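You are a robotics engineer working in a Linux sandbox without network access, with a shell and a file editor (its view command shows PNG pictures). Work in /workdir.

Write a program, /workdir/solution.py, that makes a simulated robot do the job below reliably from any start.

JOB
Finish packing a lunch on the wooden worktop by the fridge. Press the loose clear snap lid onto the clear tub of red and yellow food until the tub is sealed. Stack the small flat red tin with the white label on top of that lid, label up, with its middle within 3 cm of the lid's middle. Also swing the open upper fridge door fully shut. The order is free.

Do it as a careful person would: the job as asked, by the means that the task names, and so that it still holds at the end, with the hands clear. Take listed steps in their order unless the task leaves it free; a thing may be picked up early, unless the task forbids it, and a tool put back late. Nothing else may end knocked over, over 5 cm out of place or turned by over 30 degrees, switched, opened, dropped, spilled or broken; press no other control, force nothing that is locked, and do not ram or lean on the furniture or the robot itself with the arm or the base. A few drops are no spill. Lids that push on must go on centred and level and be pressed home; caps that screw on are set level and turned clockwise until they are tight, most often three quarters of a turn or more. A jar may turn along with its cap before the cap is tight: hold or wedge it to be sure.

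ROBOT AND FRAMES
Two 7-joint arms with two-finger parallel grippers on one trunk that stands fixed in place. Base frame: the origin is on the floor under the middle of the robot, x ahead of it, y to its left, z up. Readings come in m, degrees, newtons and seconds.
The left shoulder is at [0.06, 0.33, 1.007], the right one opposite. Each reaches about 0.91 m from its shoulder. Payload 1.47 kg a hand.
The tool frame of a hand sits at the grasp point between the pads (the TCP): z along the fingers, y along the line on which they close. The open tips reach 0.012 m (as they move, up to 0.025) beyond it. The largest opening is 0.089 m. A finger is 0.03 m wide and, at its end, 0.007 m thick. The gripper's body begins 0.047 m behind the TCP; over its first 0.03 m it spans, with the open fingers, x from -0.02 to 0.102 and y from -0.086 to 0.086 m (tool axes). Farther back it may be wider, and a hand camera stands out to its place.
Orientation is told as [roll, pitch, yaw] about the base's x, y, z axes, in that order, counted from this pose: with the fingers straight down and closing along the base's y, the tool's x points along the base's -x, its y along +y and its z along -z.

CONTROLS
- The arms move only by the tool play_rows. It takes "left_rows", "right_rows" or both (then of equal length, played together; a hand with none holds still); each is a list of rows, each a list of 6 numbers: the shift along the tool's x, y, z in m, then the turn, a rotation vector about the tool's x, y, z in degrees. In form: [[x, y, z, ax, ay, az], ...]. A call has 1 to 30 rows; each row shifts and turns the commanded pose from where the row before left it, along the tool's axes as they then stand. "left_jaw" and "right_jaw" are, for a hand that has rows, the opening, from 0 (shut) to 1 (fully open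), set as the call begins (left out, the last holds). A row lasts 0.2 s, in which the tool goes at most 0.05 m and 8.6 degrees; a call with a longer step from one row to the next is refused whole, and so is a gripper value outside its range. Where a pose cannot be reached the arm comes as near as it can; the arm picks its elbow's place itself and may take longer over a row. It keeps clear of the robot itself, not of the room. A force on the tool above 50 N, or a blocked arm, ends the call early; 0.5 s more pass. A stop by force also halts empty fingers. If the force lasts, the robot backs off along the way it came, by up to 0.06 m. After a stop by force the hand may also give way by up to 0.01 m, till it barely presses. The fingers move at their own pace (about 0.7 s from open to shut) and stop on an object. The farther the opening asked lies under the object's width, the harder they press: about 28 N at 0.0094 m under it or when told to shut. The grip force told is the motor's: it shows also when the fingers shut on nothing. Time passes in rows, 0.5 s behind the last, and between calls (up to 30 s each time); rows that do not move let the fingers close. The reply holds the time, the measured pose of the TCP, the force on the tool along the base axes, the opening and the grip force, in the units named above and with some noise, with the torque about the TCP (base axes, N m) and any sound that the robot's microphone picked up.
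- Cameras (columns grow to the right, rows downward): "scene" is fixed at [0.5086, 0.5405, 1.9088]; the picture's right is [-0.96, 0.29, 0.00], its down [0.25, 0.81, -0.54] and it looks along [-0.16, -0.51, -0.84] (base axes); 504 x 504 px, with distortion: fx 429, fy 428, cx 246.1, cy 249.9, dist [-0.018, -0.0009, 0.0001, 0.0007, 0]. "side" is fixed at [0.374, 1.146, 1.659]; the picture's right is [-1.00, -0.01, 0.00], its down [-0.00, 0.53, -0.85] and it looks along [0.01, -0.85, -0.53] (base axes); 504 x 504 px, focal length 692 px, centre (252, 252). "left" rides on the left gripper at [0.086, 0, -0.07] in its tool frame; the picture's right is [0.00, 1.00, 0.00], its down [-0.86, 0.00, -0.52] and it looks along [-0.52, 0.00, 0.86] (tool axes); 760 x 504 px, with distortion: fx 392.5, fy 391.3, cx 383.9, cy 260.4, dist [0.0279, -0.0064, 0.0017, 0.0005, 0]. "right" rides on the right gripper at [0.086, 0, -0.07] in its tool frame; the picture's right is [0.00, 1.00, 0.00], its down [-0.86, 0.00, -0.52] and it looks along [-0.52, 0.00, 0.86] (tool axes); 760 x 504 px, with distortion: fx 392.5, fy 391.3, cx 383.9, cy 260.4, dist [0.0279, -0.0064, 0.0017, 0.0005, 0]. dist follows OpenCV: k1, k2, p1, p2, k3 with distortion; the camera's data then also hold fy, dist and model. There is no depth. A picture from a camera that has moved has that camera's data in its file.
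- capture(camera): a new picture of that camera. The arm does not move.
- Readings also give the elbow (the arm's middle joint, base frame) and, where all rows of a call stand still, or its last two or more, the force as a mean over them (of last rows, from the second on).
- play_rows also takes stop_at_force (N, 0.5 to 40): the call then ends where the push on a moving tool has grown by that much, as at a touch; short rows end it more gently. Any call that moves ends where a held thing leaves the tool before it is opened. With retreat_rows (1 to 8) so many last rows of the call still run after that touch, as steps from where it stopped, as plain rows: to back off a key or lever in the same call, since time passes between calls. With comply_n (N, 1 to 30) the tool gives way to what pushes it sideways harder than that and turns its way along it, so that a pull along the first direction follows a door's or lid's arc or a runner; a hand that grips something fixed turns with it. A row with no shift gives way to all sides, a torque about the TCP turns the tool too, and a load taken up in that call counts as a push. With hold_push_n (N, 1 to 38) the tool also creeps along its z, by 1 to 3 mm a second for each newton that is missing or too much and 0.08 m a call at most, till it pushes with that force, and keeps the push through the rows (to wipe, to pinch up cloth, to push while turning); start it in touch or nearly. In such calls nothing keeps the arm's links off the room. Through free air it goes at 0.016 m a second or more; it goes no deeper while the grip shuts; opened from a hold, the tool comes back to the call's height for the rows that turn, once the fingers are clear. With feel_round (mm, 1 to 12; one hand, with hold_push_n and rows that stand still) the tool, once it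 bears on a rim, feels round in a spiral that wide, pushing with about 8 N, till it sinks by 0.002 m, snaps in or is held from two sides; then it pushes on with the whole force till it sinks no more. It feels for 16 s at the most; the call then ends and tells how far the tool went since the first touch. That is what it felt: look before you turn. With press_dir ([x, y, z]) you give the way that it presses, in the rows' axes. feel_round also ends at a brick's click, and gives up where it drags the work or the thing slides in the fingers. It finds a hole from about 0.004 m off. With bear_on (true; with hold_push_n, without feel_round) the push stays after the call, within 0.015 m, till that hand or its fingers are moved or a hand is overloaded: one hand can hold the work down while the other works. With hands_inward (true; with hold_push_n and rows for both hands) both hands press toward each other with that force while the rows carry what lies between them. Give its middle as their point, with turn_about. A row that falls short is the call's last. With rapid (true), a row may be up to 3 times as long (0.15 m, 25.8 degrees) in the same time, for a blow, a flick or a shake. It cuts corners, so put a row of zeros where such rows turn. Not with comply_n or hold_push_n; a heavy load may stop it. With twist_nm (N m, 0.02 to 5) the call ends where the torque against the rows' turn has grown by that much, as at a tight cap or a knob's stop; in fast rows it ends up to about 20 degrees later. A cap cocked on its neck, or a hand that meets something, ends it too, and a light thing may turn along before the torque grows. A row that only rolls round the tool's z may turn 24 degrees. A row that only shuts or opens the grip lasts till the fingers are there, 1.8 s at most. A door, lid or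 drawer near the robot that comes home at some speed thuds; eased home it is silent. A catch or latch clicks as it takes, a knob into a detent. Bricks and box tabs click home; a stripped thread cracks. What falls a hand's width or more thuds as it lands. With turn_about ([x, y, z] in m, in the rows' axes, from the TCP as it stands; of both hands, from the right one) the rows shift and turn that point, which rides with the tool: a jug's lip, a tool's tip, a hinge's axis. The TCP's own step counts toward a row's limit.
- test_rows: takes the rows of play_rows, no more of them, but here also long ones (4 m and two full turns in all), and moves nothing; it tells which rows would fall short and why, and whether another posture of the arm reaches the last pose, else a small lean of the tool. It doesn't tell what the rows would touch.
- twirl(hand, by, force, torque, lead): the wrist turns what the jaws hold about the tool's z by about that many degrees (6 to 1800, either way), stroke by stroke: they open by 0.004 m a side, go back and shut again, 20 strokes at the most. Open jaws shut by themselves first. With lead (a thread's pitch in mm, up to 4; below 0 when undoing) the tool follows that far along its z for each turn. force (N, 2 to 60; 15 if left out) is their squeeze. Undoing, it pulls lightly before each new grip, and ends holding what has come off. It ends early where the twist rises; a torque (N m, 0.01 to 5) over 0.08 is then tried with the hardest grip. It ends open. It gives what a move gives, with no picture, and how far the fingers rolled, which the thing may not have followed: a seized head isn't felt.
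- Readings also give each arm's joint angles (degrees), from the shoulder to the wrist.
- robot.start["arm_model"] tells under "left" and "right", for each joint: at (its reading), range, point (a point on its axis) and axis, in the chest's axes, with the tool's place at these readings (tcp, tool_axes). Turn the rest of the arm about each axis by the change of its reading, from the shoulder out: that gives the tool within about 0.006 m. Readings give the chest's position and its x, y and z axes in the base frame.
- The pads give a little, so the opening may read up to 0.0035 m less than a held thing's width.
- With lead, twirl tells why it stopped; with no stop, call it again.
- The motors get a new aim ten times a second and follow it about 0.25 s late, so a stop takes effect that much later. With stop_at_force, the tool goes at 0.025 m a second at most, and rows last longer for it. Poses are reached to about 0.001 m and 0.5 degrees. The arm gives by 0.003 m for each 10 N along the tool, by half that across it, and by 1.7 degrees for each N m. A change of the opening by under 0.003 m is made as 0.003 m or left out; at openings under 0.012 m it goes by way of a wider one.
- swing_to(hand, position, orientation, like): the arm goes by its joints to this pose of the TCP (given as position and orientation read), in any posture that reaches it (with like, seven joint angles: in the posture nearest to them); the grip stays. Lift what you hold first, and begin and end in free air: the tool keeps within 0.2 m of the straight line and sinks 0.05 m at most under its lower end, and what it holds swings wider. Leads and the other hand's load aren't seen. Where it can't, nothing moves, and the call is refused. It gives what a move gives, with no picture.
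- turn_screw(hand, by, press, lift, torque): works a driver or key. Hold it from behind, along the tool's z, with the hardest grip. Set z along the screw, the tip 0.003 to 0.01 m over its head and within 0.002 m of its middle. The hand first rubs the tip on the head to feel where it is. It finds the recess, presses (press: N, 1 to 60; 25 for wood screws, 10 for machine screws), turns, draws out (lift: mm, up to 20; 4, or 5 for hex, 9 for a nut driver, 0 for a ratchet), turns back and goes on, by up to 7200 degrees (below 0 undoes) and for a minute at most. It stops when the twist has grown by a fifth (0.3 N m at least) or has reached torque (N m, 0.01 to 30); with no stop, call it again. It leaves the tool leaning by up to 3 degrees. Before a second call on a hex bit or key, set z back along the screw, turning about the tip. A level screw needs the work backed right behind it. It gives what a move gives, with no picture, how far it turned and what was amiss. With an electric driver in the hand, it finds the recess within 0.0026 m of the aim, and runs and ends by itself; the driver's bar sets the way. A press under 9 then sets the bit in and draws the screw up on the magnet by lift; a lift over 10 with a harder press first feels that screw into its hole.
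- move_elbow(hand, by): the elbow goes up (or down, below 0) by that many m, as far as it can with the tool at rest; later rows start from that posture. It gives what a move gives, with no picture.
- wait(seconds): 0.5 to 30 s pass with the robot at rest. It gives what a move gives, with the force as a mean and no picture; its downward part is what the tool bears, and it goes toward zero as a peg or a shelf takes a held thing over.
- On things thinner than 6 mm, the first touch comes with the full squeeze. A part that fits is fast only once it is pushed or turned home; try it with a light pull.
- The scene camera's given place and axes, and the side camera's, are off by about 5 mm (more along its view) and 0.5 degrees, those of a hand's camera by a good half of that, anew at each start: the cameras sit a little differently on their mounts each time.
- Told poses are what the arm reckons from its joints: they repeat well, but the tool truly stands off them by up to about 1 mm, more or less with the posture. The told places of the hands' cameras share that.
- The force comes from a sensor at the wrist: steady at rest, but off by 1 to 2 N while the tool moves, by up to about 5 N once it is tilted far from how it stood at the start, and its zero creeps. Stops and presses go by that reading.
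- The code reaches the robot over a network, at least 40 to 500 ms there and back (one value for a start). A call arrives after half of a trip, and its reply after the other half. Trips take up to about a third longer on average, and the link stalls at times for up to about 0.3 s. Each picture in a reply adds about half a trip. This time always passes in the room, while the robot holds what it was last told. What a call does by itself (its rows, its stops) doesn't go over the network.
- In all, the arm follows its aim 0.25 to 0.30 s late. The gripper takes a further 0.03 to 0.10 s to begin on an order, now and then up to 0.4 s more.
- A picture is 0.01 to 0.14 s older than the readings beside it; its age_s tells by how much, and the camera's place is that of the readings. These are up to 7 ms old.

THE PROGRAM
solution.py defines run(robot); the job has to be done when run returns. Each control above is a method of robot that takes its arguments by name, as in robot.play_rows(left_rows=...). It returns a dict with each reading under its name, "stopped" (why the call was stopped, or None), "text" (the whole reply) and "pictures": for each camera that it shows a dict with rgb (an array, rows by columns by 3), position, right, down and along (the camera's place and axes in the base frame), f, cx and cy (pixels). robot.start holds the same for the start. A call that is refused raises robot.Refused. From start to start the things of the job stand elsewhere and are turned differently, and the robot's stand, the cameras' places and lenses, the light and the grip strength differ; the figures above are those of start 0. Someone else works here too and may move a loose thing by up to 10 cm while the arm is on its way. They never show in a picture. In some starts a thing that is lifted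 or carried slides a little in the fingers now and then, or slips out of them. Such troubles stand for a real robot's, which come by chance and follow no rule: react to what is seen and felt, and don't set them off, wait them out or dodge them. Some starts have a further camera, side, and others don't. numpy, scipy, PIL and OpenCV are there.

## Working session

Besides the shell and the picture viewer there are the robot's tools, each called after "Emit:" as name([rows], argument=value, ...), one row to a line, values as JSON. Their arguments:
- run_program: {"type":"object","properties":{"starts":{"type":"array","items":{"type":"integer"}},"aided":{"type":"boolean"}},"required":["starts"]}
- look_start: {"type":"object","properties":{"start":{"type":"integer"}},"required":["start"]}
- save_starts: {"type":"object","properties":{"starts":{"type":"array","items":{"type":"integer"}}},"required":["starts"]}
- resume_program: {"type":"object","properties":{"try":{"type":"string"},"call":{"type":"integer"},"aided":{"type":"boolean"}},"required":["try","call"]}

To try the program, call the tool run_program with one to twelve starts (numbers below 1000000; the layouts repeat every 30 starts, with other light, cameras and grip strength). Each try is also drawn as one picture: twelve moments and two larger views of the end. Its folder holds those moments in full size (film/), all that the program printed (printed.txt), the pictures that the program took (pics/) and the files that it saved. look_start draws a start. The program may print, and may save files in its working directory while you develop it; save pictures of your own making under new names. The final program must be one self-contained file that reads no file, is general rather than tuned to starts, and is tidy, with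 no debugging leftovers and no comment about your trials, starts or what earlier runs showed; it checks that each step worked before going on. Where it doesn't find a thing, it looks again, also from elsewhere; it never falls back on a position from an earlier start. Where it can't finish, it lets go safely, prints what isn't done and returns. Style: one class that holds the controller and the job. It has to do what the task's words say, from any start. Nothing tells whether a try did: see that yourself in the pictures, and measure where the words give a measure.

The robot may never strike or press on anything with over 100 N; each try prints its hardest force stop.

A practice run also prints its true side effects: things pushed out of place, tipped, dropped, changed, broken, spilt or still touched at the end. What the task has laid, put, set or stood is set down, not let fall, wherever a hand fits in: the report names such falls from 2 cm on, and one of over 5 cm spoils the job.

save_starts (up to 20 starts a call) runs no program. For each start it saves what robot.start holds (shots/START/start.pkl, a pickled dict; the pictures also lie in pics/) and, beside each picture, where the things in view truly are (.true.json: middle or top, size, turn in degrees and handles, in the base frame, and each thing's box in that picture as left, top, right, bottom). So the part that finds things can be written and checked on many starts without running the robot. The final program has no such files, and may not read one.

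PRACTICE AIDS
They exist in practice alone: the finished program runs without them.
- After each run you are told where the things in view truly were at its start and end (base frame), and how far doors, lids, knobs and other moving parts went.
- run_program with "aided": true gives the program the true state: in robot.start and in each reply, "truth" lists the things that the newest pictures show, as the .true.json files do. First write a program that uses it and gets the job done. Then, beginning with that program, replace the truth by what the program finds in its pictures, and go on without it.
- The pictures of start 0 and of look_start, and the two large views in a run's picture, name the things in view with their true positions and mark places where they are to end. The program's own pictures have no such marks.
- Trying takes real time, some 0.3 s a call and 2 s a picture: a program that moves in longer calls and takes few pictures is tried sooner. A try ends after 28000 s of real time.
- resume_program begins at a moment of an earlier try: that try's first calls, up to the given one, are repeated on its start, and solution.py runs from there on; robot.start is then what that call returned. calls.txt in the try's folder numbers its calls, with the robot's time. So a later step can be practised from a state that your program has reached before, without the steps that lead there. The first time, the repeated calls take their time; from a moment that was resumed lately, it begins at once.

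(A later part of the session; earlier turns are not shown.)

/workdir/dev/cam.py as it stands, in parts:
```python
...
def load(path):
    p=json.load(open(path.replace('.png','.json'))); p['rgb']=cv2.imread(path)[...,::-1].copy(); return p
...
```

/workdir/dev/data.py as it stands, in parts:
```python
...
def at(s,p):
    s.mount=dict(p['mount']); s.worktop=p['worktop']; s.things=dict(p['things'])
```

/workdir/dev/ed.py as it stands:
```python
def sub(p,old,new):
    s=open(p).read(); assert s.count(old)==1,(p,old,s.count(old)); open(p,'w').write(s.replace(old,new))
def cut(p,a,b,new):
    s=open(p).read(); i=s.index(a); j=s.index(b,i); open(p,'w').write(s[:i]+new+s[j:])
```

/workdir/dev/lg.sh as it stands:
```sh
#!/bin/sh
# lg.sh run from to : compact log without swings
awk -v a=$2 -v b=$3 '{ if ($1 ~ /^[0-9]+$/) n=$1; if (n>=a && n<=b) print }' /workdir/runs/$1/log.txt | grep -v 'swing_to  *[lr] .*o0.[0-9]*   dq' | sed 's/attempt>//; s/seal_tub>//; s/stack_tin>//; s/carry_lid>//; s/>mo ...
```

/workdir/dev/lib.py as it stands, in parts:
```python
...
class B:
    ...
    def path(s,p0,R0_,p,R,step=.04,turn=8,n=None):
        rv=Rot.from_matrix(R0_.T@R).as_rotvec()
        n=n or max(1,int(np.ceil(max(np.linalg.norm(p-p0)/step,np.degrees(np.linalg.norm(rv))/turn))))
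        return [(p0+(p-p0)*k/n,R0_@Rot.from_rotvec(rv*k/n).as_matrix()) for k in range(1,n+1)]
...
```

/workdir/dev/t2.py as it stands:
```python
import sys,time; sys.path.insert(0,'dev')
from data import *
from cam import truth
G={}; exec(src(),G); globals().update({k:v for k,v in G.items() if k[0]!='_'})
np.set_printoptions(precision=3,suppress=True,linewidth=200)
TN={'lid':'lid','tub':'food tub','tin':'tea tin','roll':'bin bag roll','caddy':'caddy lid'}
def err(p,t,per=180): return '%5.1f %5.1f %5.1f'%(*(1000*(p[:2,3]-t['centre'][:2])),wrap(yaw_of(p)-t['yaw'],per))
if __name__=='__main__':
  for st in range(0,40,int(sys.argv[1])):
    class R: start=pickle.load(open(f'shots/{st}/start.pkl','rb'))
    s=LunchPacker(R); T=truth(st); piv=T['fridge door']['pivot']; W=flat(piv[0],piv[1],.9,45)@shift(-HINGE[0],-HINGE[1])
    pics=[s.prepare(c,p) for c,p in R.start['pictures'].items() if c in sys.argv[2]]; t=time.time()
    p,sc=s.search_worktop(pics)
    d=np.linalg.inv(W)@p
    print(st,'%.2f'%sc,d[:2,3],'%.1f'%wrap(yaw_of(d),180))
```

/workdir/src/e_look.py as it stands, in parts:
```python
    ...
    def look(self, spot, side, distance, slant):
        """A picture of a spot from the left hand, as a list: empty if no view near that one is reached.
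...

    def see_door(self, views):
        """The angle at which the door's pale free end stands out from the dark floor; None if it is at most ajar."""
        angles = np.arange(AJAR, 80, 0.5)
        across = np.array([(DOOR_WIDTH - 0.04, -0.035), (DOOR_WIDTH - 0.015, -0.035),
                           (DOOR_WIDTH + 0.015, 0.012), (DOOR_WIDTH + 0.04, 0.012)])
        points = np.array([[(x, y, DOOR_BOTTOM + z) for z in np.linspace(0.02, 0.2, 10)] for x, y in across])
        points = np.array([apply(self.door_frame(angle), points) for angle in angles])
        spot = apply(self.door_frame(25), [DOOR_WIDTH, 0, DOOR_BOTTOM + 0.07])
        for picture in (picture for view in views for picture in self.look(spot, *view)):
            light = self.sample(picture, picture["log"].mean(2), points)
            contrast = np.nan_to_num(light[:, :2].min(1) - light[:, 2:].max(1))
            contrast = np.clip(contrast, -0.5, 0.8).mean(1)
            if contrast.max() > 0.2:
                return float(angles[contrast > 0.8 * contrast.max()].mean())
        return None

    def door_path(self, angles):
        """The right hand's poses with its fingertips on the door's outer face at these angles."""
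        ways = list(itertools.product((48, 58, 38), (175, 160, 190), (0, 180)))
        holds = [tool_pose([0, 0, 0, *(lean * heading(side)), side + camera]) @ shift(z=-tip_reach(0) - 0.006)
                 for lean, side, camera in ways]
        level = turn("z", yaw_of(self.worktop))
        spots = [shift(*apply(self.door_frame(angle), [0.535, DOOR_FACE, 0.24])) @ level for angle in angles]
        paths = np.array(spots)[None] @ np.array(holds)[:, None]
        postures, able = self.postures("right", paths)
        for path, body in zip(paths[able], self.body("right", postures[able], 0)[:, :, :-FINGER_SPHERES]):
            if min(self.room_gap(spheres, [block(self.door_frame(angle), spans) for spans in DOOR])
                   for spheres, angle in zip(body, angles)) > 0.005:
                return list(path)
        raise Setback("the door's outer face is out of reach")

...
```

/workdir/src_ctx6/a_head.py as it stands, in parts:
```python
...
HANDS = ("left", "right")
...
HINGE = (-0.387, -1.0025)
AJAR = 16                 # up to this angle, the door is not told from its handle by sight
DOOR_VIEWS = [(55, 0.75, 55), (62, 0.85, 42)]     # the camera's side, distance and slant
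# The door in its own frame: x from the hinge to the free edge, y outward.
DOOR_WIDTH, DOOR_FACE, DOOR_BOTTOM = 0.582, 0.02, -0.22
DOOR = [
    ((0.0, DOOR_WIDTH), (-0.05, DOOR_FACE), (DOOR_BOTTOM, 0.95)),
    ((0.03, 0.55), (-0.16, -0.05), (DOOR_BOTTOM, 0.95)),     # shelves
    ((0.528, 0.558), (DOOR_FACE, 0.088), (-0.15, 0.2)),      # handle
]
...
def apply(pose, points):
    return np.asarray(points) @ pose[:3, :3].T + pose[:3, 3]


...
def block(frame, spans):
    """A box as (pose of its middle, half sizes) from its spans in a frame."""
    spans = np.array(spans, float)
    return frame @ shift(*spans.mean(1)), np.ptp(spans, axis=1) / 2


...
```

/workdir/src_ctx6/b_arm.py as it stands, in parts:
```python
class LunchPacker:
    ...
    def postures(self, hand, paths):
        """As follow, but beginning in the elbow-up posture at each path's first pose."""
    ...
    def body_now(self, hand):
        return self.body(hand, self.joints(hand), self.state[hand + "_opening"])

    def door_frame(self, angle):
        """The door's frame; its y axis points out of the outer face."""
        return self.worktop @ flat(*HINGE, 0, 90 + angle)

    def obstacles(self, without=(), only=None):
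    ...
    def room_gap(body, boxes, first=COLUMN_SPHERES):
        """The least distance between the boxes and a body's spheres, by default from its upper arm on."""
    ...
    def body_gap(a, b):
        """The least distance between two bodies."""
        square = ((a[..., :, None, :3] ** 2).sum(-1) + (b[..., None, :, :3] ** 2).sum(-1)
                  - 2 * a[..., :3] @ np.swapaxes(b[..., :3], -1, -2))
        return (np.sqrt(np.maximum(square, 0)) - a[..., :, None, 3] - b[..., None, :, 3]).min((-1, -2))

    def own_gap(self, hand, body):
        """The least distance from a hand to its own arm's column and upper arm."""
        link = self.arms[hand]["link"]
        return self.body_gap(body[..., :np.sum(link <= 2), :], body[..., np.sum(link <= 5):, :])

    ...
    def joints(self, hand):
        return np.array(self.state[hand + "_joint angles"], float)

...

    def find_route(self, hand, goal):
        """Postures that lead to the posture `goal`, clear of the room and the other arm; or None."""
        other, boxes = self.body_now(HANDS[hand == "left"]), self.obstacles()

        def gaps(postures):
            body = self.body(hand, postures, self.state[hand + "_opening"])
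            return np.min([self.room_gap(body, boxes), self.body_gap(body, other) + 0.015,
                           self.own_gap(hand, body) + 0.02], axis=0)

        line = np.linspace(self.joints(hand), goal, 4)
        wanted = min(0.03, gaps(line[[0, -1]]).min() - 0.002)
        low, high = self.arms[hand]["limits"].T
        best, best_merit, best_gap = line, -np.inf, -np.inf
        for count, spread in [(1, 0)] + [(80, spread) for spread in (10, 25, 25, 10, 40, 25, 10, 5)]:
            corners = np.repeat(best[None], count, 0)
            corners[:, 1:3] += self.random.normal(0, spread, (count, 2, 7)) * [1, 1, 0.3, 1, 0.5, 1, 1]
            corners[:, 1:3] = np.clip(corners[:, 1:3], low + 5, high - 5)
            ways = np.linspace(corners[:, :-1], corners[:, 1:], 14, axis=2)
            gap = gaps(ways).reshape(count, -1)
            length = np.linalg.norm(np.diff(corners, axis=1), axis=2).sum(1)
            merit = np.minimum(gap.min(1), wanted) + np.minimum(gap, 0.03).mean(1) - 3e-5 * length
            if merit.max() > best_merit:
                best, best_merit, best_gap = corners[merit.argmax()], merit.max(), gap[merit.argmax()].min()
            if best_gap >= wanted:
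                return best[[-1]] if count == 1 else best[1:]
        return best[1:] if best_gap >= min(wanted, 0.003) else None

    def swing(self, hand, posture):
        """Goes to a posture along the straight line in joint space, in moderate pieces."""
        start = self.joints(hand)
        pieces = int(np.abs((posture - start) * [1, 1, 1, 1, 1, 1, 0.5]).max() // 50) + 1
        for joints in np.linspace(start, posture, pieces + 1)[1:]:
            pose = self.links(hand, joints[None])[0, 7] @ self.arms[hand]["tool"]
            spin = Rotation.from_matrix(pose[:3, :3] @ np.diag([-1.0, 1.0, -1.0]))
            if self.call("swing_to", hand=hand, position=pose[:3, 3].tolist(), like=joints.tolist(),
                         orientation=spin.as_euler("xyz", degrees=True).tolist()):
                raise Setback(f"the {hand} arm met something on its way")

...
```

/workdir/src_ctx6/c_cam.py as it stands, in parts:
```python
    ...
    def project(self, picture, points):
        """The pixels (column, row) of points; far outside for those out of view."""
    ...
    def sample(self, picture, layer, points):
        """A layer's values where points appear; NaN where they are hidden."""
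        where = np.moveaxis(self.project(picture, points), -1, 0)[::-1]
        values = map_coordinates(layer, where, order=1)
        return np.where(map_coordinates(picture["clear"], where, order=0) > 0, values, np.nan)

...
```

View /tmp/m.png

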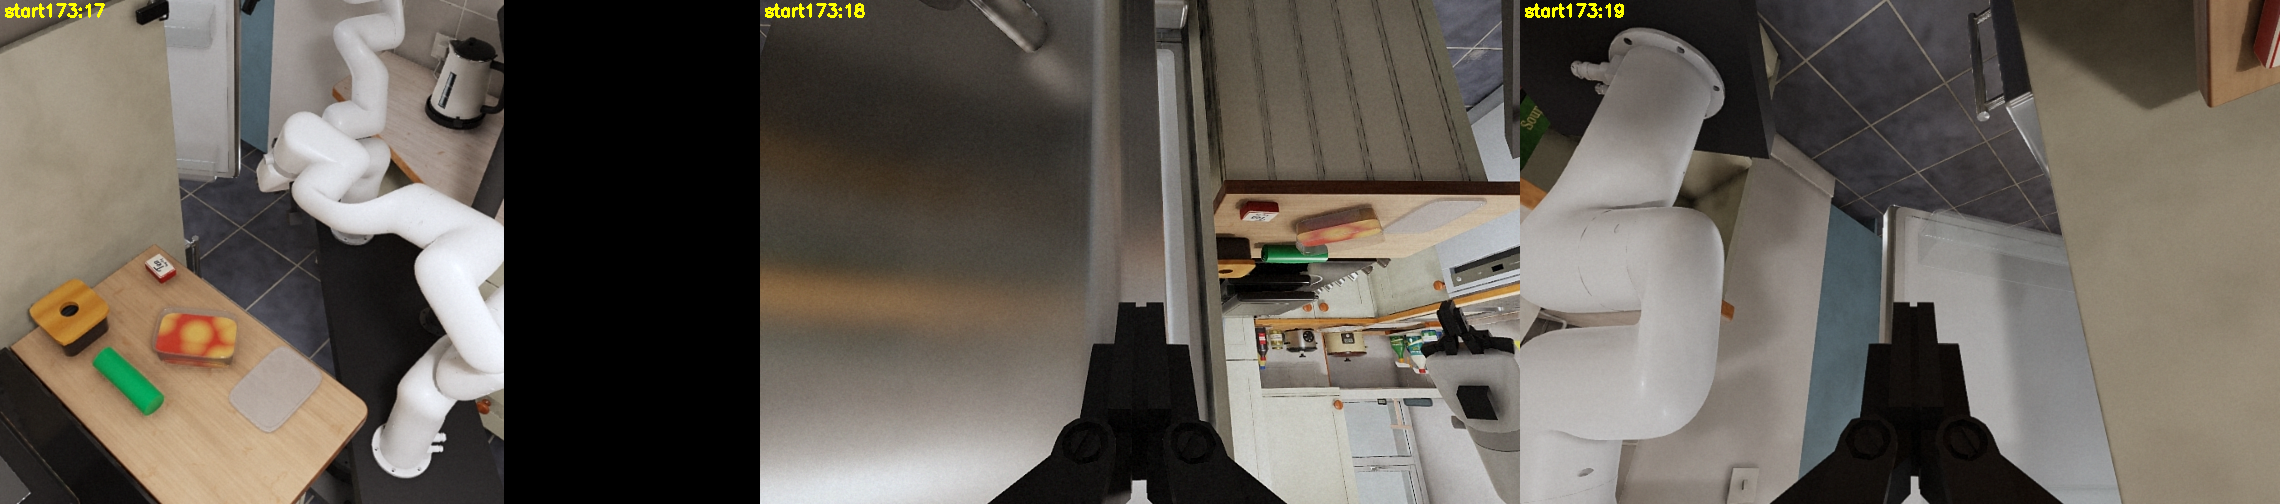

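```bash
cd /workdir; grep -h '# see_door [0-9]' runs/0[2-4]*/log.txt | sort | uniq -c; python - <<'P'
import sys; sys.path.insert(0,'dev')
from ed import *
cut('src/b_arm.py','    def find_route(self','    def swing(self','''    def find_route(self, hand, goal):
        """Postures that lead to the posture `goal`, clear of the room and the other arm; or None.

        What the arm is close to at either end of the way, it may pass closely near that end alone.
        """
        other, boxes = self.body_now(HANDS[hand == "left"]), self.obstacles()
        opening = self.state[hand + "_opening"]

        def gaps(body):
            return np.stack([self.room_gap(body, [box]) for box in boxes]
                            + [self.body_gap(body, other) + 0.015, self.own_gap(hand, body) + 0.02], -1)

        best, best_merit, clear = np.linspace(self.joints(hand), goal, 4), -np.inf, False
        ends = self.body(hand, best[[0, -1]], opening)
        low, high = self.arms[hand]["limits"].T
        for count, spread in [(1, 0)] + [(80, spread) for spread in (10, 25, 25, 10, 40, 25, 10, 5)]:
            corners = np.repeat(best[None], count, 0)
            corners[:, 1:3] += self.random.normal(0, spread, (count, 2, 7)) * [1, 1, 0.3, 1, 0.5, 1, 1]
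            corners[:, 1:3] = np.clip(corners[:, 1:3], low + 5, high - 5)
            ways = np.linspace(corners[:, :-1], corners[:, 1:], 14, axis=2).reshape(count, -1, 7)
            body = self.body(hand, ways, opening)
            away = np.linalg.norm(body[:, :, None, :, :3] - ends[..., :3], axis=-1).max(-1, keepdims=True)
            gap, wanted = gaps(body), np.minimum((gaps(ends) - 0.002 + 0.08 * away).min(2), 0.03)
            lack = np.maximum(wanted - gap, 0).max((1, 2))
            length = np.linalg.norm(np.diff(corners, axis=1), axis=2).sum(1)
            merit = np.minimum(gap.min(2), 0.03).mean(1) - lack - 3e-5 * length
            k = merit.argmax()
            if merit[k] > best_merit:
                best, best_merit, clear = corners[k], merit[k], np.all(gap[k] >= np.minimum(wanted[k], 0.003))
                if lack[k] == 0:
                    break
        return None if not clear else best[[-1]] if count == 1 else best[1:]

''')
P
cat > dev/t37.py <<'P'
# door approach: least true gap along the planned route, old against new planner
from t2 import *
import glob
G0={}; exec(''.join(open(f).read() for f in sorted(glob.glob('src_ctx6/*.py'))),G0)
fs=sorted(glob.glob('runs/0[2-4][2589]*/data.pkl')+glob.glob('runs/041*/data.pkl')); seen=set()
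for f in fs:
    st=f.split('start')[1].split('/')[0]
    if st in seen: continue
    d=pickle.load(open(f,'rb')); ps=[p for p in d['log'] if 'see_door' in p['tag']]
    if not ps: continue
    seen.add(st); p=ps[0]; out=[]
    for g in (G0,G):
        class R: start=d['start']
        s=g['LunchPacker'](R); at(s,p); s.state['left_joint angles']=p['joints']['left']; s.state['left_opening']=s.state['right_opening']=0
        s.door_angle=float(sys.argv[1]); path=s.door_path(np.r_[np.linspace(s.door_angle+5,5,10),-1.5])
        goal=s.postures('right',path[0][None,None])[0][0,0]; t=time.time(); route=s.find_route('right',goal); t=time.time()-t
        if route is None: out.append('NONE'); continue
        c=np.r_[[s.joints('right')],route]; body=s.body('right',np.linspace(c[:-1],c[1:],30,axis=1).reshape(-1,7),0)
        gp=[s.room_gap(body,[block(s.door_frame(35),sp)]) for sp in DOOR]+[s.room_gap(body,s.obstacles(only='furniture'))]
        out.append('n%d %.1fs '%(len(route),t)+' '.join('%4.0f'%(1000*x.min()) for x in gp)+' (%.0f)'%(1000*gp[1][0]))
    print(st,*out,sep=' | ',flush=True)
P
python dev/t37.py 33.25
```

```text
      1    # see_door 10.5
      1    # see_door 11.0
      2    # see_door 16.5
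      1    # see_door 17.0
      2    # see_door 31.4
      1    # see_door 32.27777777777778
      1    # see_door 32.44444444444444
      1    # see_door 32.63636363636363
      1    # see_door 32.833333333333336
      2    # see_door 32.86363636363637
      2    # see_door 33.25
      1    # see_door 33.26923076923077
      1    # see_door 33.75
      2    # see_door 34.0
      2    # see_door 34.142857142857146
      1    # see_door 34.214285714285715
      1    # see_door 34.375
      1    # see_door 34.388888888888886
      4    # see_door 34.5
      1    # see_door 34.625
      2    # see_door 34.75
      1    # see_door 34.92857142857143
      1    # see_door 34.94444444444444
      9    # see_door 35.0
      1    # see_door 35.166666666666664
      5    # see_door 35.25
      5    # see_door 35.5
      1    # see_door 35.75
      3    # see_door 36.0
121 | n3 0.3s   17   93   33   60 (114) | n3 0.2s   17   93   33   60 (114)
122 | n3 0.3s   17   68   33   60 (68) | n3 0.2s   17   68   33   60 (68)
123 | n3 0.9s   23   81   33   38 (144) | n3 1.1s   23   81   33   38 (144)
124 | n3 0.5s   23   42   33   47 (133) | n3 0.5s   23   42   33   47 (133)
126 | n3 0.3s   22   68   30   60 (68) | n3 0.3s   21   68   33   51 (68)
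127 | n3 0.2s   17   65   33   31 (65) | n3 0.2s   17   65   33   31 (65)
128 | n3 0.2s   23   93   32   60 (107) | n3 0.2s   23   93   32   60 (107)
129 | n3 0.2s   21   72   32   60 (72) | n3 0.3s   21   72   32   60 (72)
130 | n3 0.2s    1   54   30   60 (54) | n3 0.2s    1   54   30   60 (54)
131 | n3 0.5s   23   72   33   52 (87) | n3 0.5s   23   72   33   52 (87)
132 | n3 0.3s   23   93   33   30 (104) | n3 0.2s   23   93   33   30 (104)
133 | n3 0.2s   20   61   33   60 (61) | n3 0.2s   20   61   33   60 (61)
134 | n3 0.5s   23   30   33   42 (30) | n3 0.5s   23   30   33   42 (30)
135 | n3 0.4s   17   81   33   57 (129) | n3 0.5s   17   81   33   57 (129)
136 | n1 0.0s  -12   45   12   60 (46) | n3 0.3s  -11   46   33   51 (46)
137 | n3 0.3s   11   63   33   34 (63) | n3 0.2s   11   63   33   34 (63)
138 | n3 0.2s   23   76   33   54 (79) | n3 0.3s   23   76   33   54 (79)
139 | n3 0.5s   23   51   33   54 (180) | n3 0.5s   23   51   33   54 (180)
140 | n3 0.2s   23   70   33   53 (72) | n3 0.2s   23   70   33   53 (72)
141 | n3 0.2s   16   64   33   60 (64) | n3 0.2s   16   64   33   60 (64)
142 | n3 0.4s   23   39   33   50 (187) | n3 0.5s   23   39   33   50 (187)
143 | n3 0.4s   18    9   33   21 (9) | n3 0.7s   23    9   33   34 (9)
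144 | n3 0.4s   23   58   33   54 (174) | n3 0.5s   23   58   33   54 (174)
145 | n3 0.2s   12   62   33   33 (62) | n3 0.2s   12   62   33   33 (62)
146 | n3 0.5s   23   67   33   54 (165) | n3 0.5s   23   67   33   54 (165)
147 | n3 0.5s   23   38   33   31 (216) | n3 0.5s   23   38   33   31 (216)
148 | n3 0.2s    9   59   33   60 (59) | n3 0.2s    9   59   33   60 (59)
149 | n3 0.3s   23   70   33   54 (73) | n3 0.2s   23   70   33   54 (73)
150 | n3 0.5s   23   58   33   54 (172) | n3 0.5s   23   58   33   54 (172)
156 | n3 0.2s   21   74   33   32 (74) | n3 0.2s   21   74   33   32 (74)
157 | n3 0.6s   23   47   33   54 (180) | n3 0.5s   23   47   33   54 (180)
158 | n1 0.0s   19   90   31   60 (107) | n1 0.0s   19   90   31   60 (107)
161 | n3 0.2s   21   84   33   59 (106) | n3 0.2s   21   84   33   59 (106)
162 | n3 0.3s   23   89   33   53 (103) | n3 0.2s   23   89   33   53 (103)
165 | n3 0.5s   23   37   33   47 (138) | n3 0.5s   23   37   33   47 (138)
166 | n3 0.4s   23   39   33   48 (187) | n3 0.5s   23   39   33   48 (187)
170 | n3 0.2s   22   65   28   60 (65) | n3 0.2s   17   65   30   60 (65)
173 | n3 0.5s   -3  -31   33   47 (-31) | n3 0.5s   23  -31   33   49 (-31)
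```

```bash
cd /workdir; cat > dev/t38.py <<'P'
from t2 import *
import glob
cases=[]; seen=set()
for f in sorted(glob.glob('runs/0[2-4]*/data.pkl')):
    run=f.split('/')[1]
    try: s,pics=load(G,run,lambda p:'see_door' in p['tag'])
    except Exception as e: print(run,e); continue
    for p in pics:
        a=p['truth'].get('fridge door',{}).get('now'); key=(run[4:],a,tuple(np.round(p['position'],2)))
        if key in seen or a is None: continue
        seen.add(key); q={k:v for k,v in p.items() if k not in('log','truth')}; q['angle']=a; q['run']=run; q['pivot']=p['truth']['fridge door']['pivot']; q['start']={k:v for k,v in s.robot.start.items() if k!='pictures'}
        cases.append(q)
pickle.dump(cases,open('/tmp/doors.pkl','wb')); print(len(cases),sorted(c['angle'] for c in cases))
P
python dev/t38.py; grep -l 'see_door 3[12]' runs/0[2-4]*/log.txt
```

```text
94 [0.0, 0.0, 0.0, 0.0, -0.0, 0.0, -0.0, 0.0, 0.0, 0.0, 0.0, 0.0, 0.0, 0.0, 0.0, 0.0, 0.0, 0.0, 0.0, 0.0, -0.0, 0.0, 0.0, 0.0, 0.0, 0.0, 0.0, -0.0, 0.0, 0.0, 0.0, 0.0, 0.0, 0.0, 0.0, 0.0, 0.0, 0.0, 0.0, 0.0, 0.0, -0.0, 0.0, 0.0, 0.0, 0.0, 6.0, 6.0, 6.1, 6.2, 6.7, 34.9, 35.0, 35.0, 35.0, 35.0, 35.0, 35.0, 35.0, 35.0, 35.0, 35.0, 35.0, 35.0, 35.0, 35.0, 35.0, 35.0, 35.0, 35.0, 35.0, 35.0, 35.0, 35.0, 35.0, 35.0, 35.0, 35.0, 35.0, 35.0, 35.0, 35.0, 35.0, 35.0, 35.0, 35.0, 35.0, 35.0, 35.0, 35.0, 35.0, 35.0, 35.0, 35.0]
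runs/023_start133/log.txt
runs/024_start133/log.txt
runs/028_start125/log.txt
runs/029_start131/log.txt
runs/035_start135/log.txt
runs/038_start148/log.txt
runs/041_start157/log.txt
runs/043_start173/log.txt
```

```bash
cd /workdir; cat > dev/t39.py <<'P'
from t2 import *
cases=pickle.load(open('/tmp/doors.pkl','rb'))
def mk(c):
    class R: start=c['start']
    s=LunchPacker(R); at(s,c); c['log']=np.log(cv2.GaussianBlur(c['rgb'].astype(np.float32),(0,0),.7)+10); return s
if __name__=='__main__':
    ims=[]
    for c in cases:
        if c['angle']>30 and c['run'][-3:] in('133','125','131','148','157','173','140','122'):
            s=mk(c); im=c['rgb'].copy()
            for a,col in((35,(0,255,0)),(32,(255,0,0))):
                pts=np.array([(DOOR_WIDTH-.2,-.035,DOOR_BOTTOM),(DOOR_WIDTH,-.035,DOOR_BOTTOM),(DOOR_WIDTH,.012,DOOR_BOTTOM),(DOOR_WIDTH,.012,DOOR_BOTTOM+.2)])
                cv2.polylines(im,[(s.project(c,apply(s.door_frame(a),pts))).round().astype(np.int32)],False,col,1)
            u,v=s.project(c,apply(s.door_frame(35),[[DOOR_WIDTH,0,DOOR_BOTTOM]]))[0].astype(int)
            im=cv2.resize(cv2.copyMakeBorder(im,200,200,200,200,0)[v+140:v+330,u+100:u+300],None,fx=2,fy=2,interpolation=cv2.INTER_CUBIC); cv2.putText(im,c['run'],(5,15),0,.5,(255,255,0)); ims.append(im)
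    ims=ims[:8]; ims+=[0*ims[0]]*(8-len(ims))
    cv2.imwrite('/tmp/m.png',np.vstack([np.hstack(ims[:4]),np.hstack(ims[4:])])[...,::-1])
P
python dev/t39.py
```

```text
(no output)
```

View /tmp/m.png

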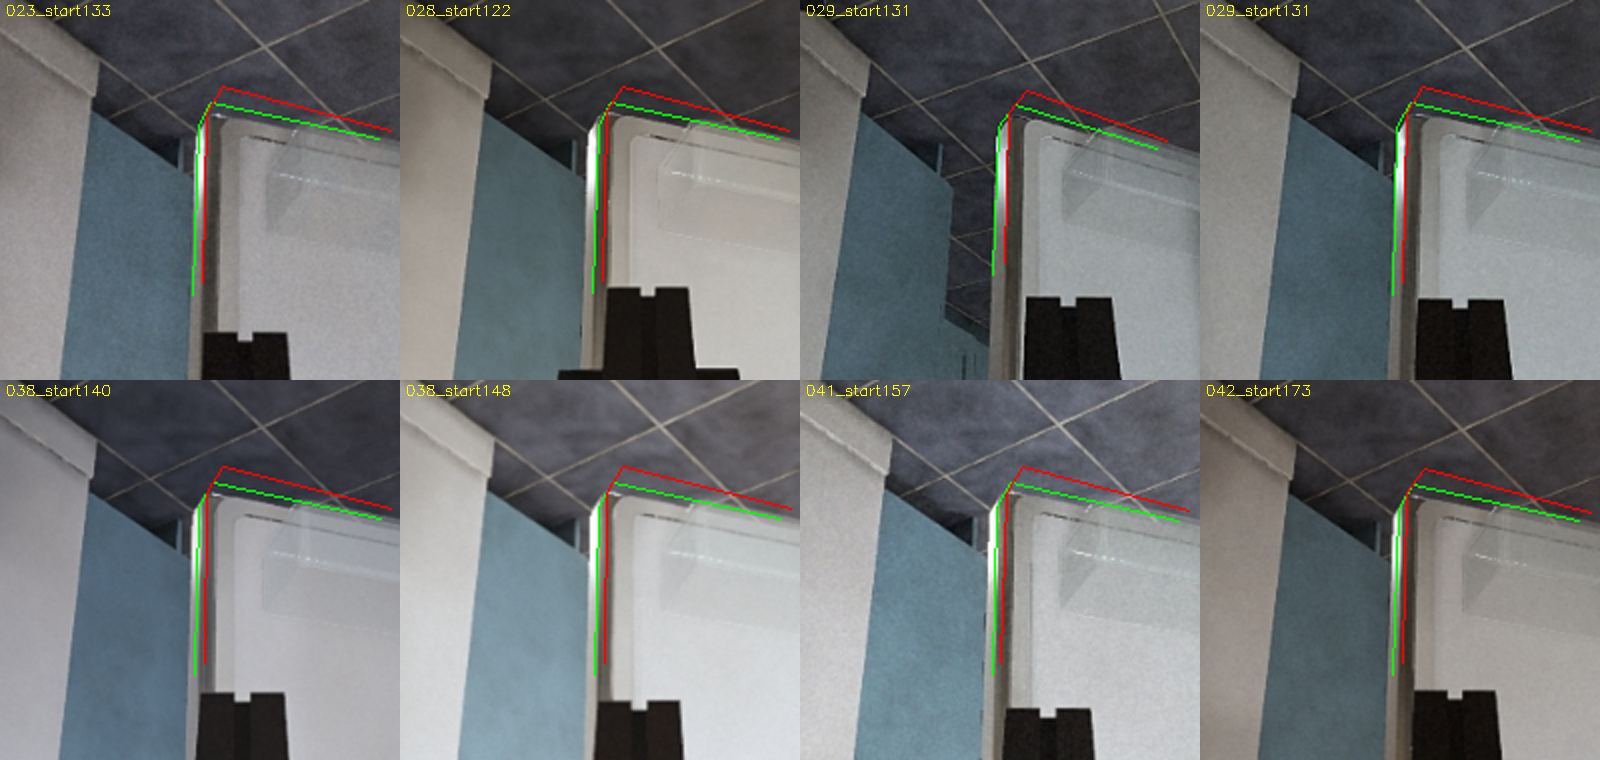

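```bash
cd /workdir; cat > dev/t40.py <<'P'
from t39 import *
angles=np.arange(AJAR,80,.5); W=DOOR_WIDTH
def curves(s,c,B,e):
    across=np.array([(W-.04,-.035),(W-.015,-.035),(W+.015,.012),(W+.04,.012)])
    side=np.array([[(x,y,DOOR_BOTTOM+z) for z in np.linspace(.02,.2,10)] for x,y in across])
    foot=np.array([[(W-x,-.035,B+z) for x in np.linspace(.02,.14,10)] for z in (3*e,e,-e,-3*e)])
    out=[]
    for pts in(side,foot):
        P=np.array([apply(s.door_frame(a),pts) for a in angles]); L=s.sample(c,c['log'].mean(2),P)
        out.append(np.clip(np.nan_to_num(L[:,:2].min(1)-L[:,2:].max(1)),-.5,.8).mean(1))
    return out
for B,e in((-.2,.008),(-.2,.012),(-.195,.012)):
    est=[];top=[];shut=[];shutf=[]
    for c in cases:
        s=mk(c); a,b=curves(s,c,B,e); t=(a+b)/2; c.pop('log')
        if c['angle']>30: est.append(angles[t>.9*t.max()].mean()); top.append((a.max(),b.max(),t.max()))
        else: shut.append((a.max(),b.max(),t.max()))
    print(B,e,'est %.2f +- %.2f'%(np.mean(est),np.std(est)),min(est),max(est),'open min',np.min(top,0),'shut max',np.max(shut,0))
P
python dev/t40.py
```

```text
-0.2 0.008 est 34.01 +- 0.29 33.5 34.75 open min [0.245 0.237 0.234] shut max [0.26  0.088 0.101]
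-0.2 0.012 est 33.88 +- 0.48 32.916666666666664 35.0 open min [0.245 0.316 0.252] shut max [0.26  0.046 0.093]
-0.195 0.012 est 33.51 +- 0.84 31.0 35.375 open min [0.245 0.335 0.209] shut max [0.26  0.051 0.109]
```

```bash
cd /workdir; python - <<'P'
s=open('dev/t40.py').read()
s=s[:s.index('for B,e in')]+'''for B,e in((-.207,.01),(-.21,.01),(-.21,.012)):
    est=[];top=[];shut=[]
    for c in cases:
        s=mk(c); a,t=curves(s,c,B,e); c.pop('log')
        if c['angle']>30: est.append(angles[t>.8*t.max()].mean()); top.append(t.max())
        else: shut.append((t.max(),c['angle'],a.max()))
    print(B,e,'est %.2f +- %.2f'%(np.mean(est),np.std(est)),min(est),max(est),'open min',np.sort(top)[:4],'shut max',np.round(sorted(shut)[-3:],2).tolist())
'''
open('dev/t40.py','w').write(s)
P
python dev/t40.py
```

```text
-0.207 0.01 est 34.37 +- 0.24 33.75 34.75 open min [0.293 0.373 0.395 0.423] shut max [[0.04, 6.1, 0.21], [0.05, 6.2, 0.25], [0.05, 6.7, 0.26]]
-0.21 0.01 est 34.80 +- 0.21 34.25 35.25 open min [0.299 0.37  0.398 0.427] shut max [[0.04, 6.1, 0.21], [0.04, 0.0, 0.01], [0.05, 6.2, 0.25]]
-0.21 0.012 est 34.61 +- 0.24 34.0 35.0 open min [0.337 0.384 0.431 0.44 ] shut max [[0.03, 6.7, 0.26], [0.04, 6.1, 0.21], [0.04, -0.0, 0.02]]
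```

```bash
cd /workdir; python - <<'P'
import sys; sys.path.insert(0,'dev')
from ed import *
cut('src/g_tin.py' if 'def see_door' in open('src/g_tin.py').read() else 'src/e_look.py','    def see_door(self','    def door_path','''    def see_door(self, views):
        """The angle at which the door's pale lower edge stands out from the dark floor; None if it is at most ajar."""
        angles = np.arange(AJAR, 80, 0.5)
        points = [[(DOOR_WIDTH - back, -0.035, DOOR_BOTTOM + height) for back in np.linspace(0.02, 0.14, 10)]
                  for height in (0.033, 0.011, -0.011, -0.033)]
        points = np.array([apply(self.door_frame(angle), points) for angle in angles])
        spot = apply(self.door_frame(25), [DOOR_WIDTH, 0, DOOR_BOTTOM + 0.06])
        for picture in (picture for view in views for picture in self.look(spot, *view)):
            light = self.sample(picture, picture["log"].mean(2), points)
            contrast = np.nan_to_num(light[:, :2].min(1) - light[:, 2:].max(1))
            contrast = np.clip(contrast, -0.5, 0.8).mean(1)
            if contrast.max() > 0.15:
                return float(angles[contrast > 0.8 * contrast.max()].mean())
        return None

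''')
sub('src/a_head.py','0.582, 0.02, -0.22','0.582, 0.02, -0.212')
sub('src/a_head.py','''AJAR = 16                 # up to this angle, the door is not told from its handle by sight''','''AJAR = 16                 # up to this angle, the fridge's side hides the door's lower edge''')
P
cat > dev/t41.py <<'P'
from t39 import *
r=[]
for c in cases:
    s=mk(c); s.look=lambda *a:[c]; r.append((c['angle'],s.see_door(DOOR_VIEWS[:1]))); c.pop('log')
print([round(b,1) if b else b for a,b in r if a>30]); print({b for a,b in r if a<30})
P
python dev/t41.py; python dev/t37.py 35 | awk -F'|' '{print $1,$3}' | sort -k4 -n | head -8; dev/lg.sh 042_start158 62 135 200 | grep -v 'look>\|swing' | head -70
```

```text
[35.0, 35.0, 35.0, 34.8, 34.8, 34.5, 34.8, 34.8, 35.0, 35.2, 35.0, 35.2, 35.5, 35.0, 34.8, 35.0, 35.0, 35.2, 35.2, 35.2, 34.8, 34.8, 35.0, 35.2, 34.8, 35.0, 34.8, 34.8, 34.8, 35.0, 35.0, 35.0, 35.2, 34.8, 34.8, 35.2, 34.8, 35.0, 35.2, 35.2, 34.8, 35.2, 35.2]
{None}
136   n3 0.2s  -11   46   33   46 (46)
130   n3 0.2s    1   54   33   37 (54)
148   n3 0.2s    9   59   33   48 (59)
137   n3 0.2s   11   63   33   30 (63)
145   n3 1.6s   12   62   33   45 (62)
141   n3 0.2s   16   64   33   48 (64)
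127   n3 0.2s   17   65   33   37 (65)
133   n3 0.2s   20   61   33   48 (61)
66 survey>look left tub [0.507,0.261,0.927] 107.0 t0 tin [0.617,-0.053,0.913] -7.0 t0 lid [0.515,0.199,0.955] 108.0 t5 [0.94,0.97]
68 survey>look left tub [0.507,0.261,0.927] 107.0 t0 tin [0.617,-0.053,0.913] -7.0 t0 lid [0.515,0.199,0.955] 108.0 t5 [0.94,0.97]
71 survey>look left tub [0.507,0.261,0.927] 107.0 t0 tin [0.617,-0.053,0.913] -7.0 t0 lid [0.515,0.199,0.955] 108.0 t5 [0.94,0.97]
   # search worktop [0.5515 0.2638 0.9   ] 45.5 score 0.56
   # search lid [0.5185 0.1918 0.9   ] 109.0 score 0.09
   # search tub [0.5065 0.2638 0.9   ] 109.2 score 0.46
   # search roll [0.6535 0.2728 0.9   ] 135.4 score 0.89
   # search caddy [0.7765 0.1288 0.9   ] 44.2 score 0.53
   # search lid [0.5125 0.2008 0.9488] 109.0 score 0.76
   # search lid [0.5125 0.1948 0.9244] 109.0 score 0.28
   # search lid [0.5125 0.1918 0.9156] 108.6 score 0.25
   # search lid [0.5146 0.1927 0.9156] 106.3 score 0.29
   # search lid [0.5155 0.1919 0.9162] 107.1 score 0.29
   # search lid [0.5167 0.1948 0.9162] -72.5 score 0.26
   # search lid [0.5183 0.1948 0.9168] -69.3 score 0.23
   # search lid [0.5144 0.2095 0.9181] -71.6 score 0.16
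   # search lid [0.5095 0.2095 0.9187] -68.6 score 0.18
   # search lid [0.5084 0.2073 0.9181] 109.6 score 0.24
   # search lid [0.5097 0.2008 0.9317] 107.5 score 0.36
   # search lid [0.5103 0.1969 0.9305] 109.9 score 0.30
   # search lid [0.5155 0.1921 0.9317] 108.3 score 0.32
   # search lid [0.5165 0.195  0.9317] -71.9 score 0.31
   # search lid [0.5207 0.2008 0.9342] -72.5 score 0.32
   # search lid [0.5181 0.2047 0.9354] -72.1 score 0.41
   # search lid [0.5125 0.2058 0.9354] -69.5 score 0.33
   # search lid [0.5109 0.2049 0.9342] 105.9 score 0.31
   # search lid [0.5149 0.2008 0.9423] 107.3 score 0.26
   # search lid [0.5121 0.1986 0.9423] 114.3 score 0.17
   # search lid [0.5035 0.2239 0.9229] 110.4 score 0.14
   # search lid [0.518  0.1935 0.9476] -72.4 score 0.17
   # search lid [0.5149 0.2008 0.9458] -77.9 score 0.21
   # search lid [0.5142 0.1965 0.9458] -67.5 score 0.24
   # search lid [0.5155 0.2021 0.9494] -69.6 score 0.26
   # search lid [0.5172 0.1858 0.937 ] 105.2 score 0.18
   # refine lid [0.5134 0.1997 0.9488] 107.7 c0.99 worktop [0.5515 0.2637 0.9   ] 44.9 c0.82
72 survey>find_things>align_scene scene tub [0.507,0.261,0.927] 107.0 t0 tin [0.617,-0.053,0.913] -7.0 t0 lid [0.515,0.199,0.955] 108.0 t5 [0.94,0.97]
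   # search worktop [0.5515 0.2637 0.9   ] 44.2 score 0.42
   # refine lid [0.5135 0.1997 0.9488] 107.7 c1.00 worktop [0.5515 0.2636 0.9   ] 45.0 c0.85
   # search tin [ 0.6165 -0.0542  0.9   ] 171.9 score 0.66
   # search tin [0.4424 0.1287 0.9582] 0.0 score -0.00
74 aim_at_lid>measure>look left tub [0.507,0.261,0.927] 107.0 t0 tin [0.617,-0.053,0.913] -7.0 t0 lid [0.515,0.199,0.955] 108.0 t5 [0.94,0.97]
77 aim_at_lid>measure>look left tub [0.507,0.261,0.927] 107.0 t0 tin [0.617,-0.053,0.913] -7.0 t0 lid [0.515,0.199,0.955] 108.0 t5 [0.94,0.97]
   # search lid [0.5134 0.2027 0.9488] 106.9 score 0.76
   # refine lid [0.5139 0.2012 0.9488] 107.2 c0.93
80 aim_at_lid>glance scene tub [0.507,0.261,0.927] 107.0 t0 tin [0.617,-0.053,0.913] -7.0 t0 lid [0.515,0.199,0.955] 108.0 t5 [0.94,0.97]
81 aim_at_lid>glance left tub [0.507,0.261,0.927] 107.0 t0 tin [0.617,-0.053,0.913] -7.0 t0 lid [0.515,0.199,0.955] 108.0 t5 [0.94,0.97]
   # search lid [0.5139 0.2042 0.9488] 109.0 score 0.61
86 survey>look left tub [0.507,0.261,0.927] 107.0 t0 tin [0.617,-0.053,0.913] -7.0 t0 lid [0.515,0.199,0.955] 108.0 t5 [0.94,0.97]
88 survey>look left tub [0.507,0.261,0.927] 107.0 t0 tin [0.617,-0.053,0.913] -7.0 t0 lid [0.515,0.199,0.955] 108.0 t5 [0.94,0.97]
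91 survey>look left tub [0.507,0.261,0.927] 107.0 t0 tin [0.617,-0.053,0.913] -7.0 t0 lid [0.515,0.199,0.955] 108.0 t5 [0.94,0.97]
   # search worktop [0.5515 0.2637 0.9   ] 45.5 score 0.56
   # search lid [0.5425 0.4617 0.9   ] 134.2 score 0.04
   # search tub [0.5065 0.2637 0.9   ] 106.8 score 0.48
   # search roll [0.6535 0.2727 0.9   ] 135.4 score 0.88
   # search caddy [0.7735 0.1317 0.9   ] 135.1 score 0.59
   # search lid [0.5125 0.2007 0.9488] 109.0 score 0.75
   # search lid [0.5125 0.1977 0.9244] 109.0 score 0.25
   # search lid [0.5096 0.2007 0.9162] 108.6 score 0.24
   # search lid [0.5126 0.1935 0.9162] 108.4 score 0.26
   # search lid [0.5155 0.1919 0.9168] 107.1 score 0.23
   # search lid [0.5167 0.1936 0.9168] -70.4 score 0.22
   # search lid [0.5184 0.1947 0.9168] -69.3 score 0.19
   # search lid [0.5167 0.2019 0.9168] -69.5 score 0.11
   # search lid [0.5095 0.2095 0.9181] -68.6 score 0.14
   # search lid [0.5105 0.2082 0.9175] 111.8 score 0.19
   # search lid [0.5098 0.2007 0.9317] 107.5 score 0.41
   # search lid [0.5106 0.1958 0.9317] 109.9 score 0.35
   # search lid [0.5125 0.195  0.9317] 110.5 score 0.32
   # search lid [0.5164 0.1938 0.9329] -71.9 score 0.29
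   # search lid [0.518  0.2007 0.9329] -72.5 score 0.34
```

```bash
cd /workdir; sed -i "s/# up to this angle, the fridge's side hides the door's lower edge/# up to this angle, the door is not told from a shut one by sight/" src/a_head.py; dev/lg.sh 042_start170 73 97 200 | grep -v 'swing' | head -20; dev/lg.sh 042_start158 130 152 200 | grep -v 'swing' | head -20
```

```text
73 survey>look left tub [0.542,0.167,0.927] 37.0 t0 tin [0.678,0.035,0.913] -138.0 t0 lid [0.509,0.185,0.956] 23.0 t7 [0.94,0.973]
   # search worktop [0.5169 0.2991 0.9   ] 45.5 score 0.61
   # search lid [0.5139 0.1851 0.9   ] 23.1 score 0.14
   # search tub [0.5409 0.1671 0.9   ] 34.8 score 0.09
   # search roll [0.6339 0.3591 0.9   ] 132.8 score 0.87
   # search caddy [0.7569 0.2121 0.9   ] 44.2 score 0.72
   # search lid [0.5109 0.1851 0.9488] 23.1 score 0.72
   # search lid [0.5109 0.1851 0.9244] 23.1 score 0.25
   # search lid [0.5051 0.1851 0.9168] 21.4 score 0.19
   # search lid [0.5047 0.1789 0.9175] -158.2 score 0.21
   # search lid [0.5139 0.1793 0.9168] -157.3 score 0.19
   # search lid [0.5443 0.1645 0.9237] -143.1 score 0.20
   # search lid [0.5139 0.1851 0.9162] -156.5 score 0.20
   # search lid [0.513  0.1872 0.9162] 23.9 score 0.20
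   # search lid [0.5109 0.191  0.9168] 22.7 score 0.22
   # search lid [0.5068 0.1893 0.9168] 24.6 score 0.20
   # search lid [0.5109 0.1851 0.9305] 22.8 score 0.22
   # search lid [0.509  0.1832 0.9317] -159.7 score 0.26
   # search lid [0.5109 0.1796 0.9329] -160.6 score 0.33
   # search lid [0.5148 0.1812 0.9329] -154.2 score 0.33
132 measure>look left tub [0.492,0.322,0.927] 108.0 t0 tin [0.617,-0.053,0.913] -7.0 t0 lid [0.518,0.223,0.944] 108.0 t25
   # search lid [0.511  0.2402 0.9487] 104.8 score 0.35
135 measure>look left tub [0.492,0.322,0.927] 108.0 t0 tin [0.617,-0.053,0.913] -7.0 t0 lid [0.518,0.223,0.944] 108.0 t25
138 measure>look left tub [0.492,0.322,0.927] 108.0 t0 tin [0.617,-0.053,0.913] -7.0 t0 lid [0.518,0.223,0.944] 108.0 t25
   # search lid [0.511  0.2492 0.9487] 106.9 score 0.25
   # refine lid [0.5085 0.2473 0.9487] 103.0 c0.53
   # plan half 0.09 psi 103>80 [0.3525 0.3167 0.9   ] [-0. -0.  0.] [-11.  -0.  90.]
140 t296 set_jaw  l [0.5011,0.2766,1.0824] F[0.0,0.7,0.5] o0.0452   
146 glance scene tub [0.492,0.322,0.927] 108.0 t0 tin [0.617,-0.053,0.913] -7.0 t0 lid [0.518,0.223,0.944] 108.0 t25
147 glance left tub [0.492,0.322,0.927] 108.0 t0 tin [0.617,-0.053,0.913] -7.0 t0 lid [0.518,0.223,0.944] 108.0 t25
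148 glance right tub [0.492,0.322,0.927] 108.0 t0 tin [0.617,-0.053,0.913] -7.0 t0 lid [0.518,0.223,0.944] 108.0 t25
   # search lid [0.5145 0.2233 0.9487] 102.7 score 0.10
152 t315 survey>look>set_jaw  l [0.4832,0.3563,1.0102] F[-0.3,0.8,0.3] o0.0000   
```

```bash
cd /workdir; dev/lg.sh 042_start170 75 102 200 | grep -v 'swing' | head -24; grep -n 'glance' runs/042_start170/log.txt | head -5 | cut -c1-70
```

```text
76 aim_at_lid>measure>look left tub [0.542,0.167,0.927] 37.0 t0 tin [0.678,0.035,0.913] -138.0 t0 lid [0.509,0.185,0.956] 23.0 t7 [0.94,0.973]
79 aim_at_lid>measure>look left tub [0.542,0.167,0.927] 37.0 t0 tin [0.678,0.035,0.913] -138.0 t0 lid [0.509,0.185,0.956] 23.0 t7 [0.94,0.973]
   # search lid [0.5119 0.1859 0.9488] 23.1 score 0.74
   # refine lid [0.5118 0.1854 0.9488] 23.2 c0.88
82 aim_at_lid>glance scene tub [0.542,0.167,0.927] 37.0 t0 tin [0.678,0.035,0.913] -138.0 t0 lid [0.509,0.185,0.956] 23.0 t7 [0.94,0.973]
83 aim_at_lid>glance left tub [0.542,0.167,0.927] 37.0 t0 tin [0.678,0.035,0.913] -138.0 t0 lid [0.509,0.185,0.956] 23.0 t7 [0.94,0.973]
   # search lid [0.5088 0.1854 0.9488] 23.1 score 0.51
   # plan half 0.09 psi 23>36 [0.433  0.2954 0.9   ] [-0. -0.  0.] [-3. -0. 90.]
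85 t183 set_jaw  l [0.5118,0.1854,1.0328] F[-0.2,0.1,-0.3] o0.0444   
90 glance scene tub [0.542,0.167,0.927] 37.0 t0 tin [0.678,0.035,0.913] -138.0 t0 lid [0.509,0.185,0.956] 23.0 t7 [0.94,0.973]
91 glance left tub [0.542,0.167,0.927] 37.0 t0 tin [0.678,0.035,0.913] -138.0 t0 lid [0.509,0.185,0.956] 23.0 t7 [0.94,0.973]
92 glance right tub [0.542,0.167,0.927] 37.0 t0 tin [0.678,0.035,0.913] -138.0 t0 lid [0.509,0.185,0.956] 23.0 t7 [0.94,0.973]
   # search lid [0.5088 0.1734 0.9488] 12.6 score 0.28
96 t201 survey>look>set_jaw  l [0.6146,0.2299,1.0101] F[0.2,0.2,-0.3] o0.0000   
99 survey>look left tub [0.542,0.167,0.927] 37.0 t0 tin [0.678,0.035,0.913] -138.0 t0 lid [0.509,0.185,0.956] 23.0 t7 [0.94,0.973]
101 survey>look left tub [0.542,0.167,0.927] 37.0 t0 tin [0.678,0.035,0.913] -138.0 t0 lid [0.509,0.185,0.956] 23.0 t7 [0.94,0.973]
58:41 attempt>seal_tub>put_lid_on>carry_lid>glance>capture scene food 
59:42 attempt>seal_tub>put_lid_on>carry_lid>glance>capture left food t
60:43 attempt>seal_tub>put_lid_on>carry_lid>glance>capture right food 
139:82 attempt>seal_tub>aim_at_lid>glance>capture scene food tub [0.54
140:83 attempt>seal_tub>aim_at_lid>glance>capture left food tub [0.542
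```

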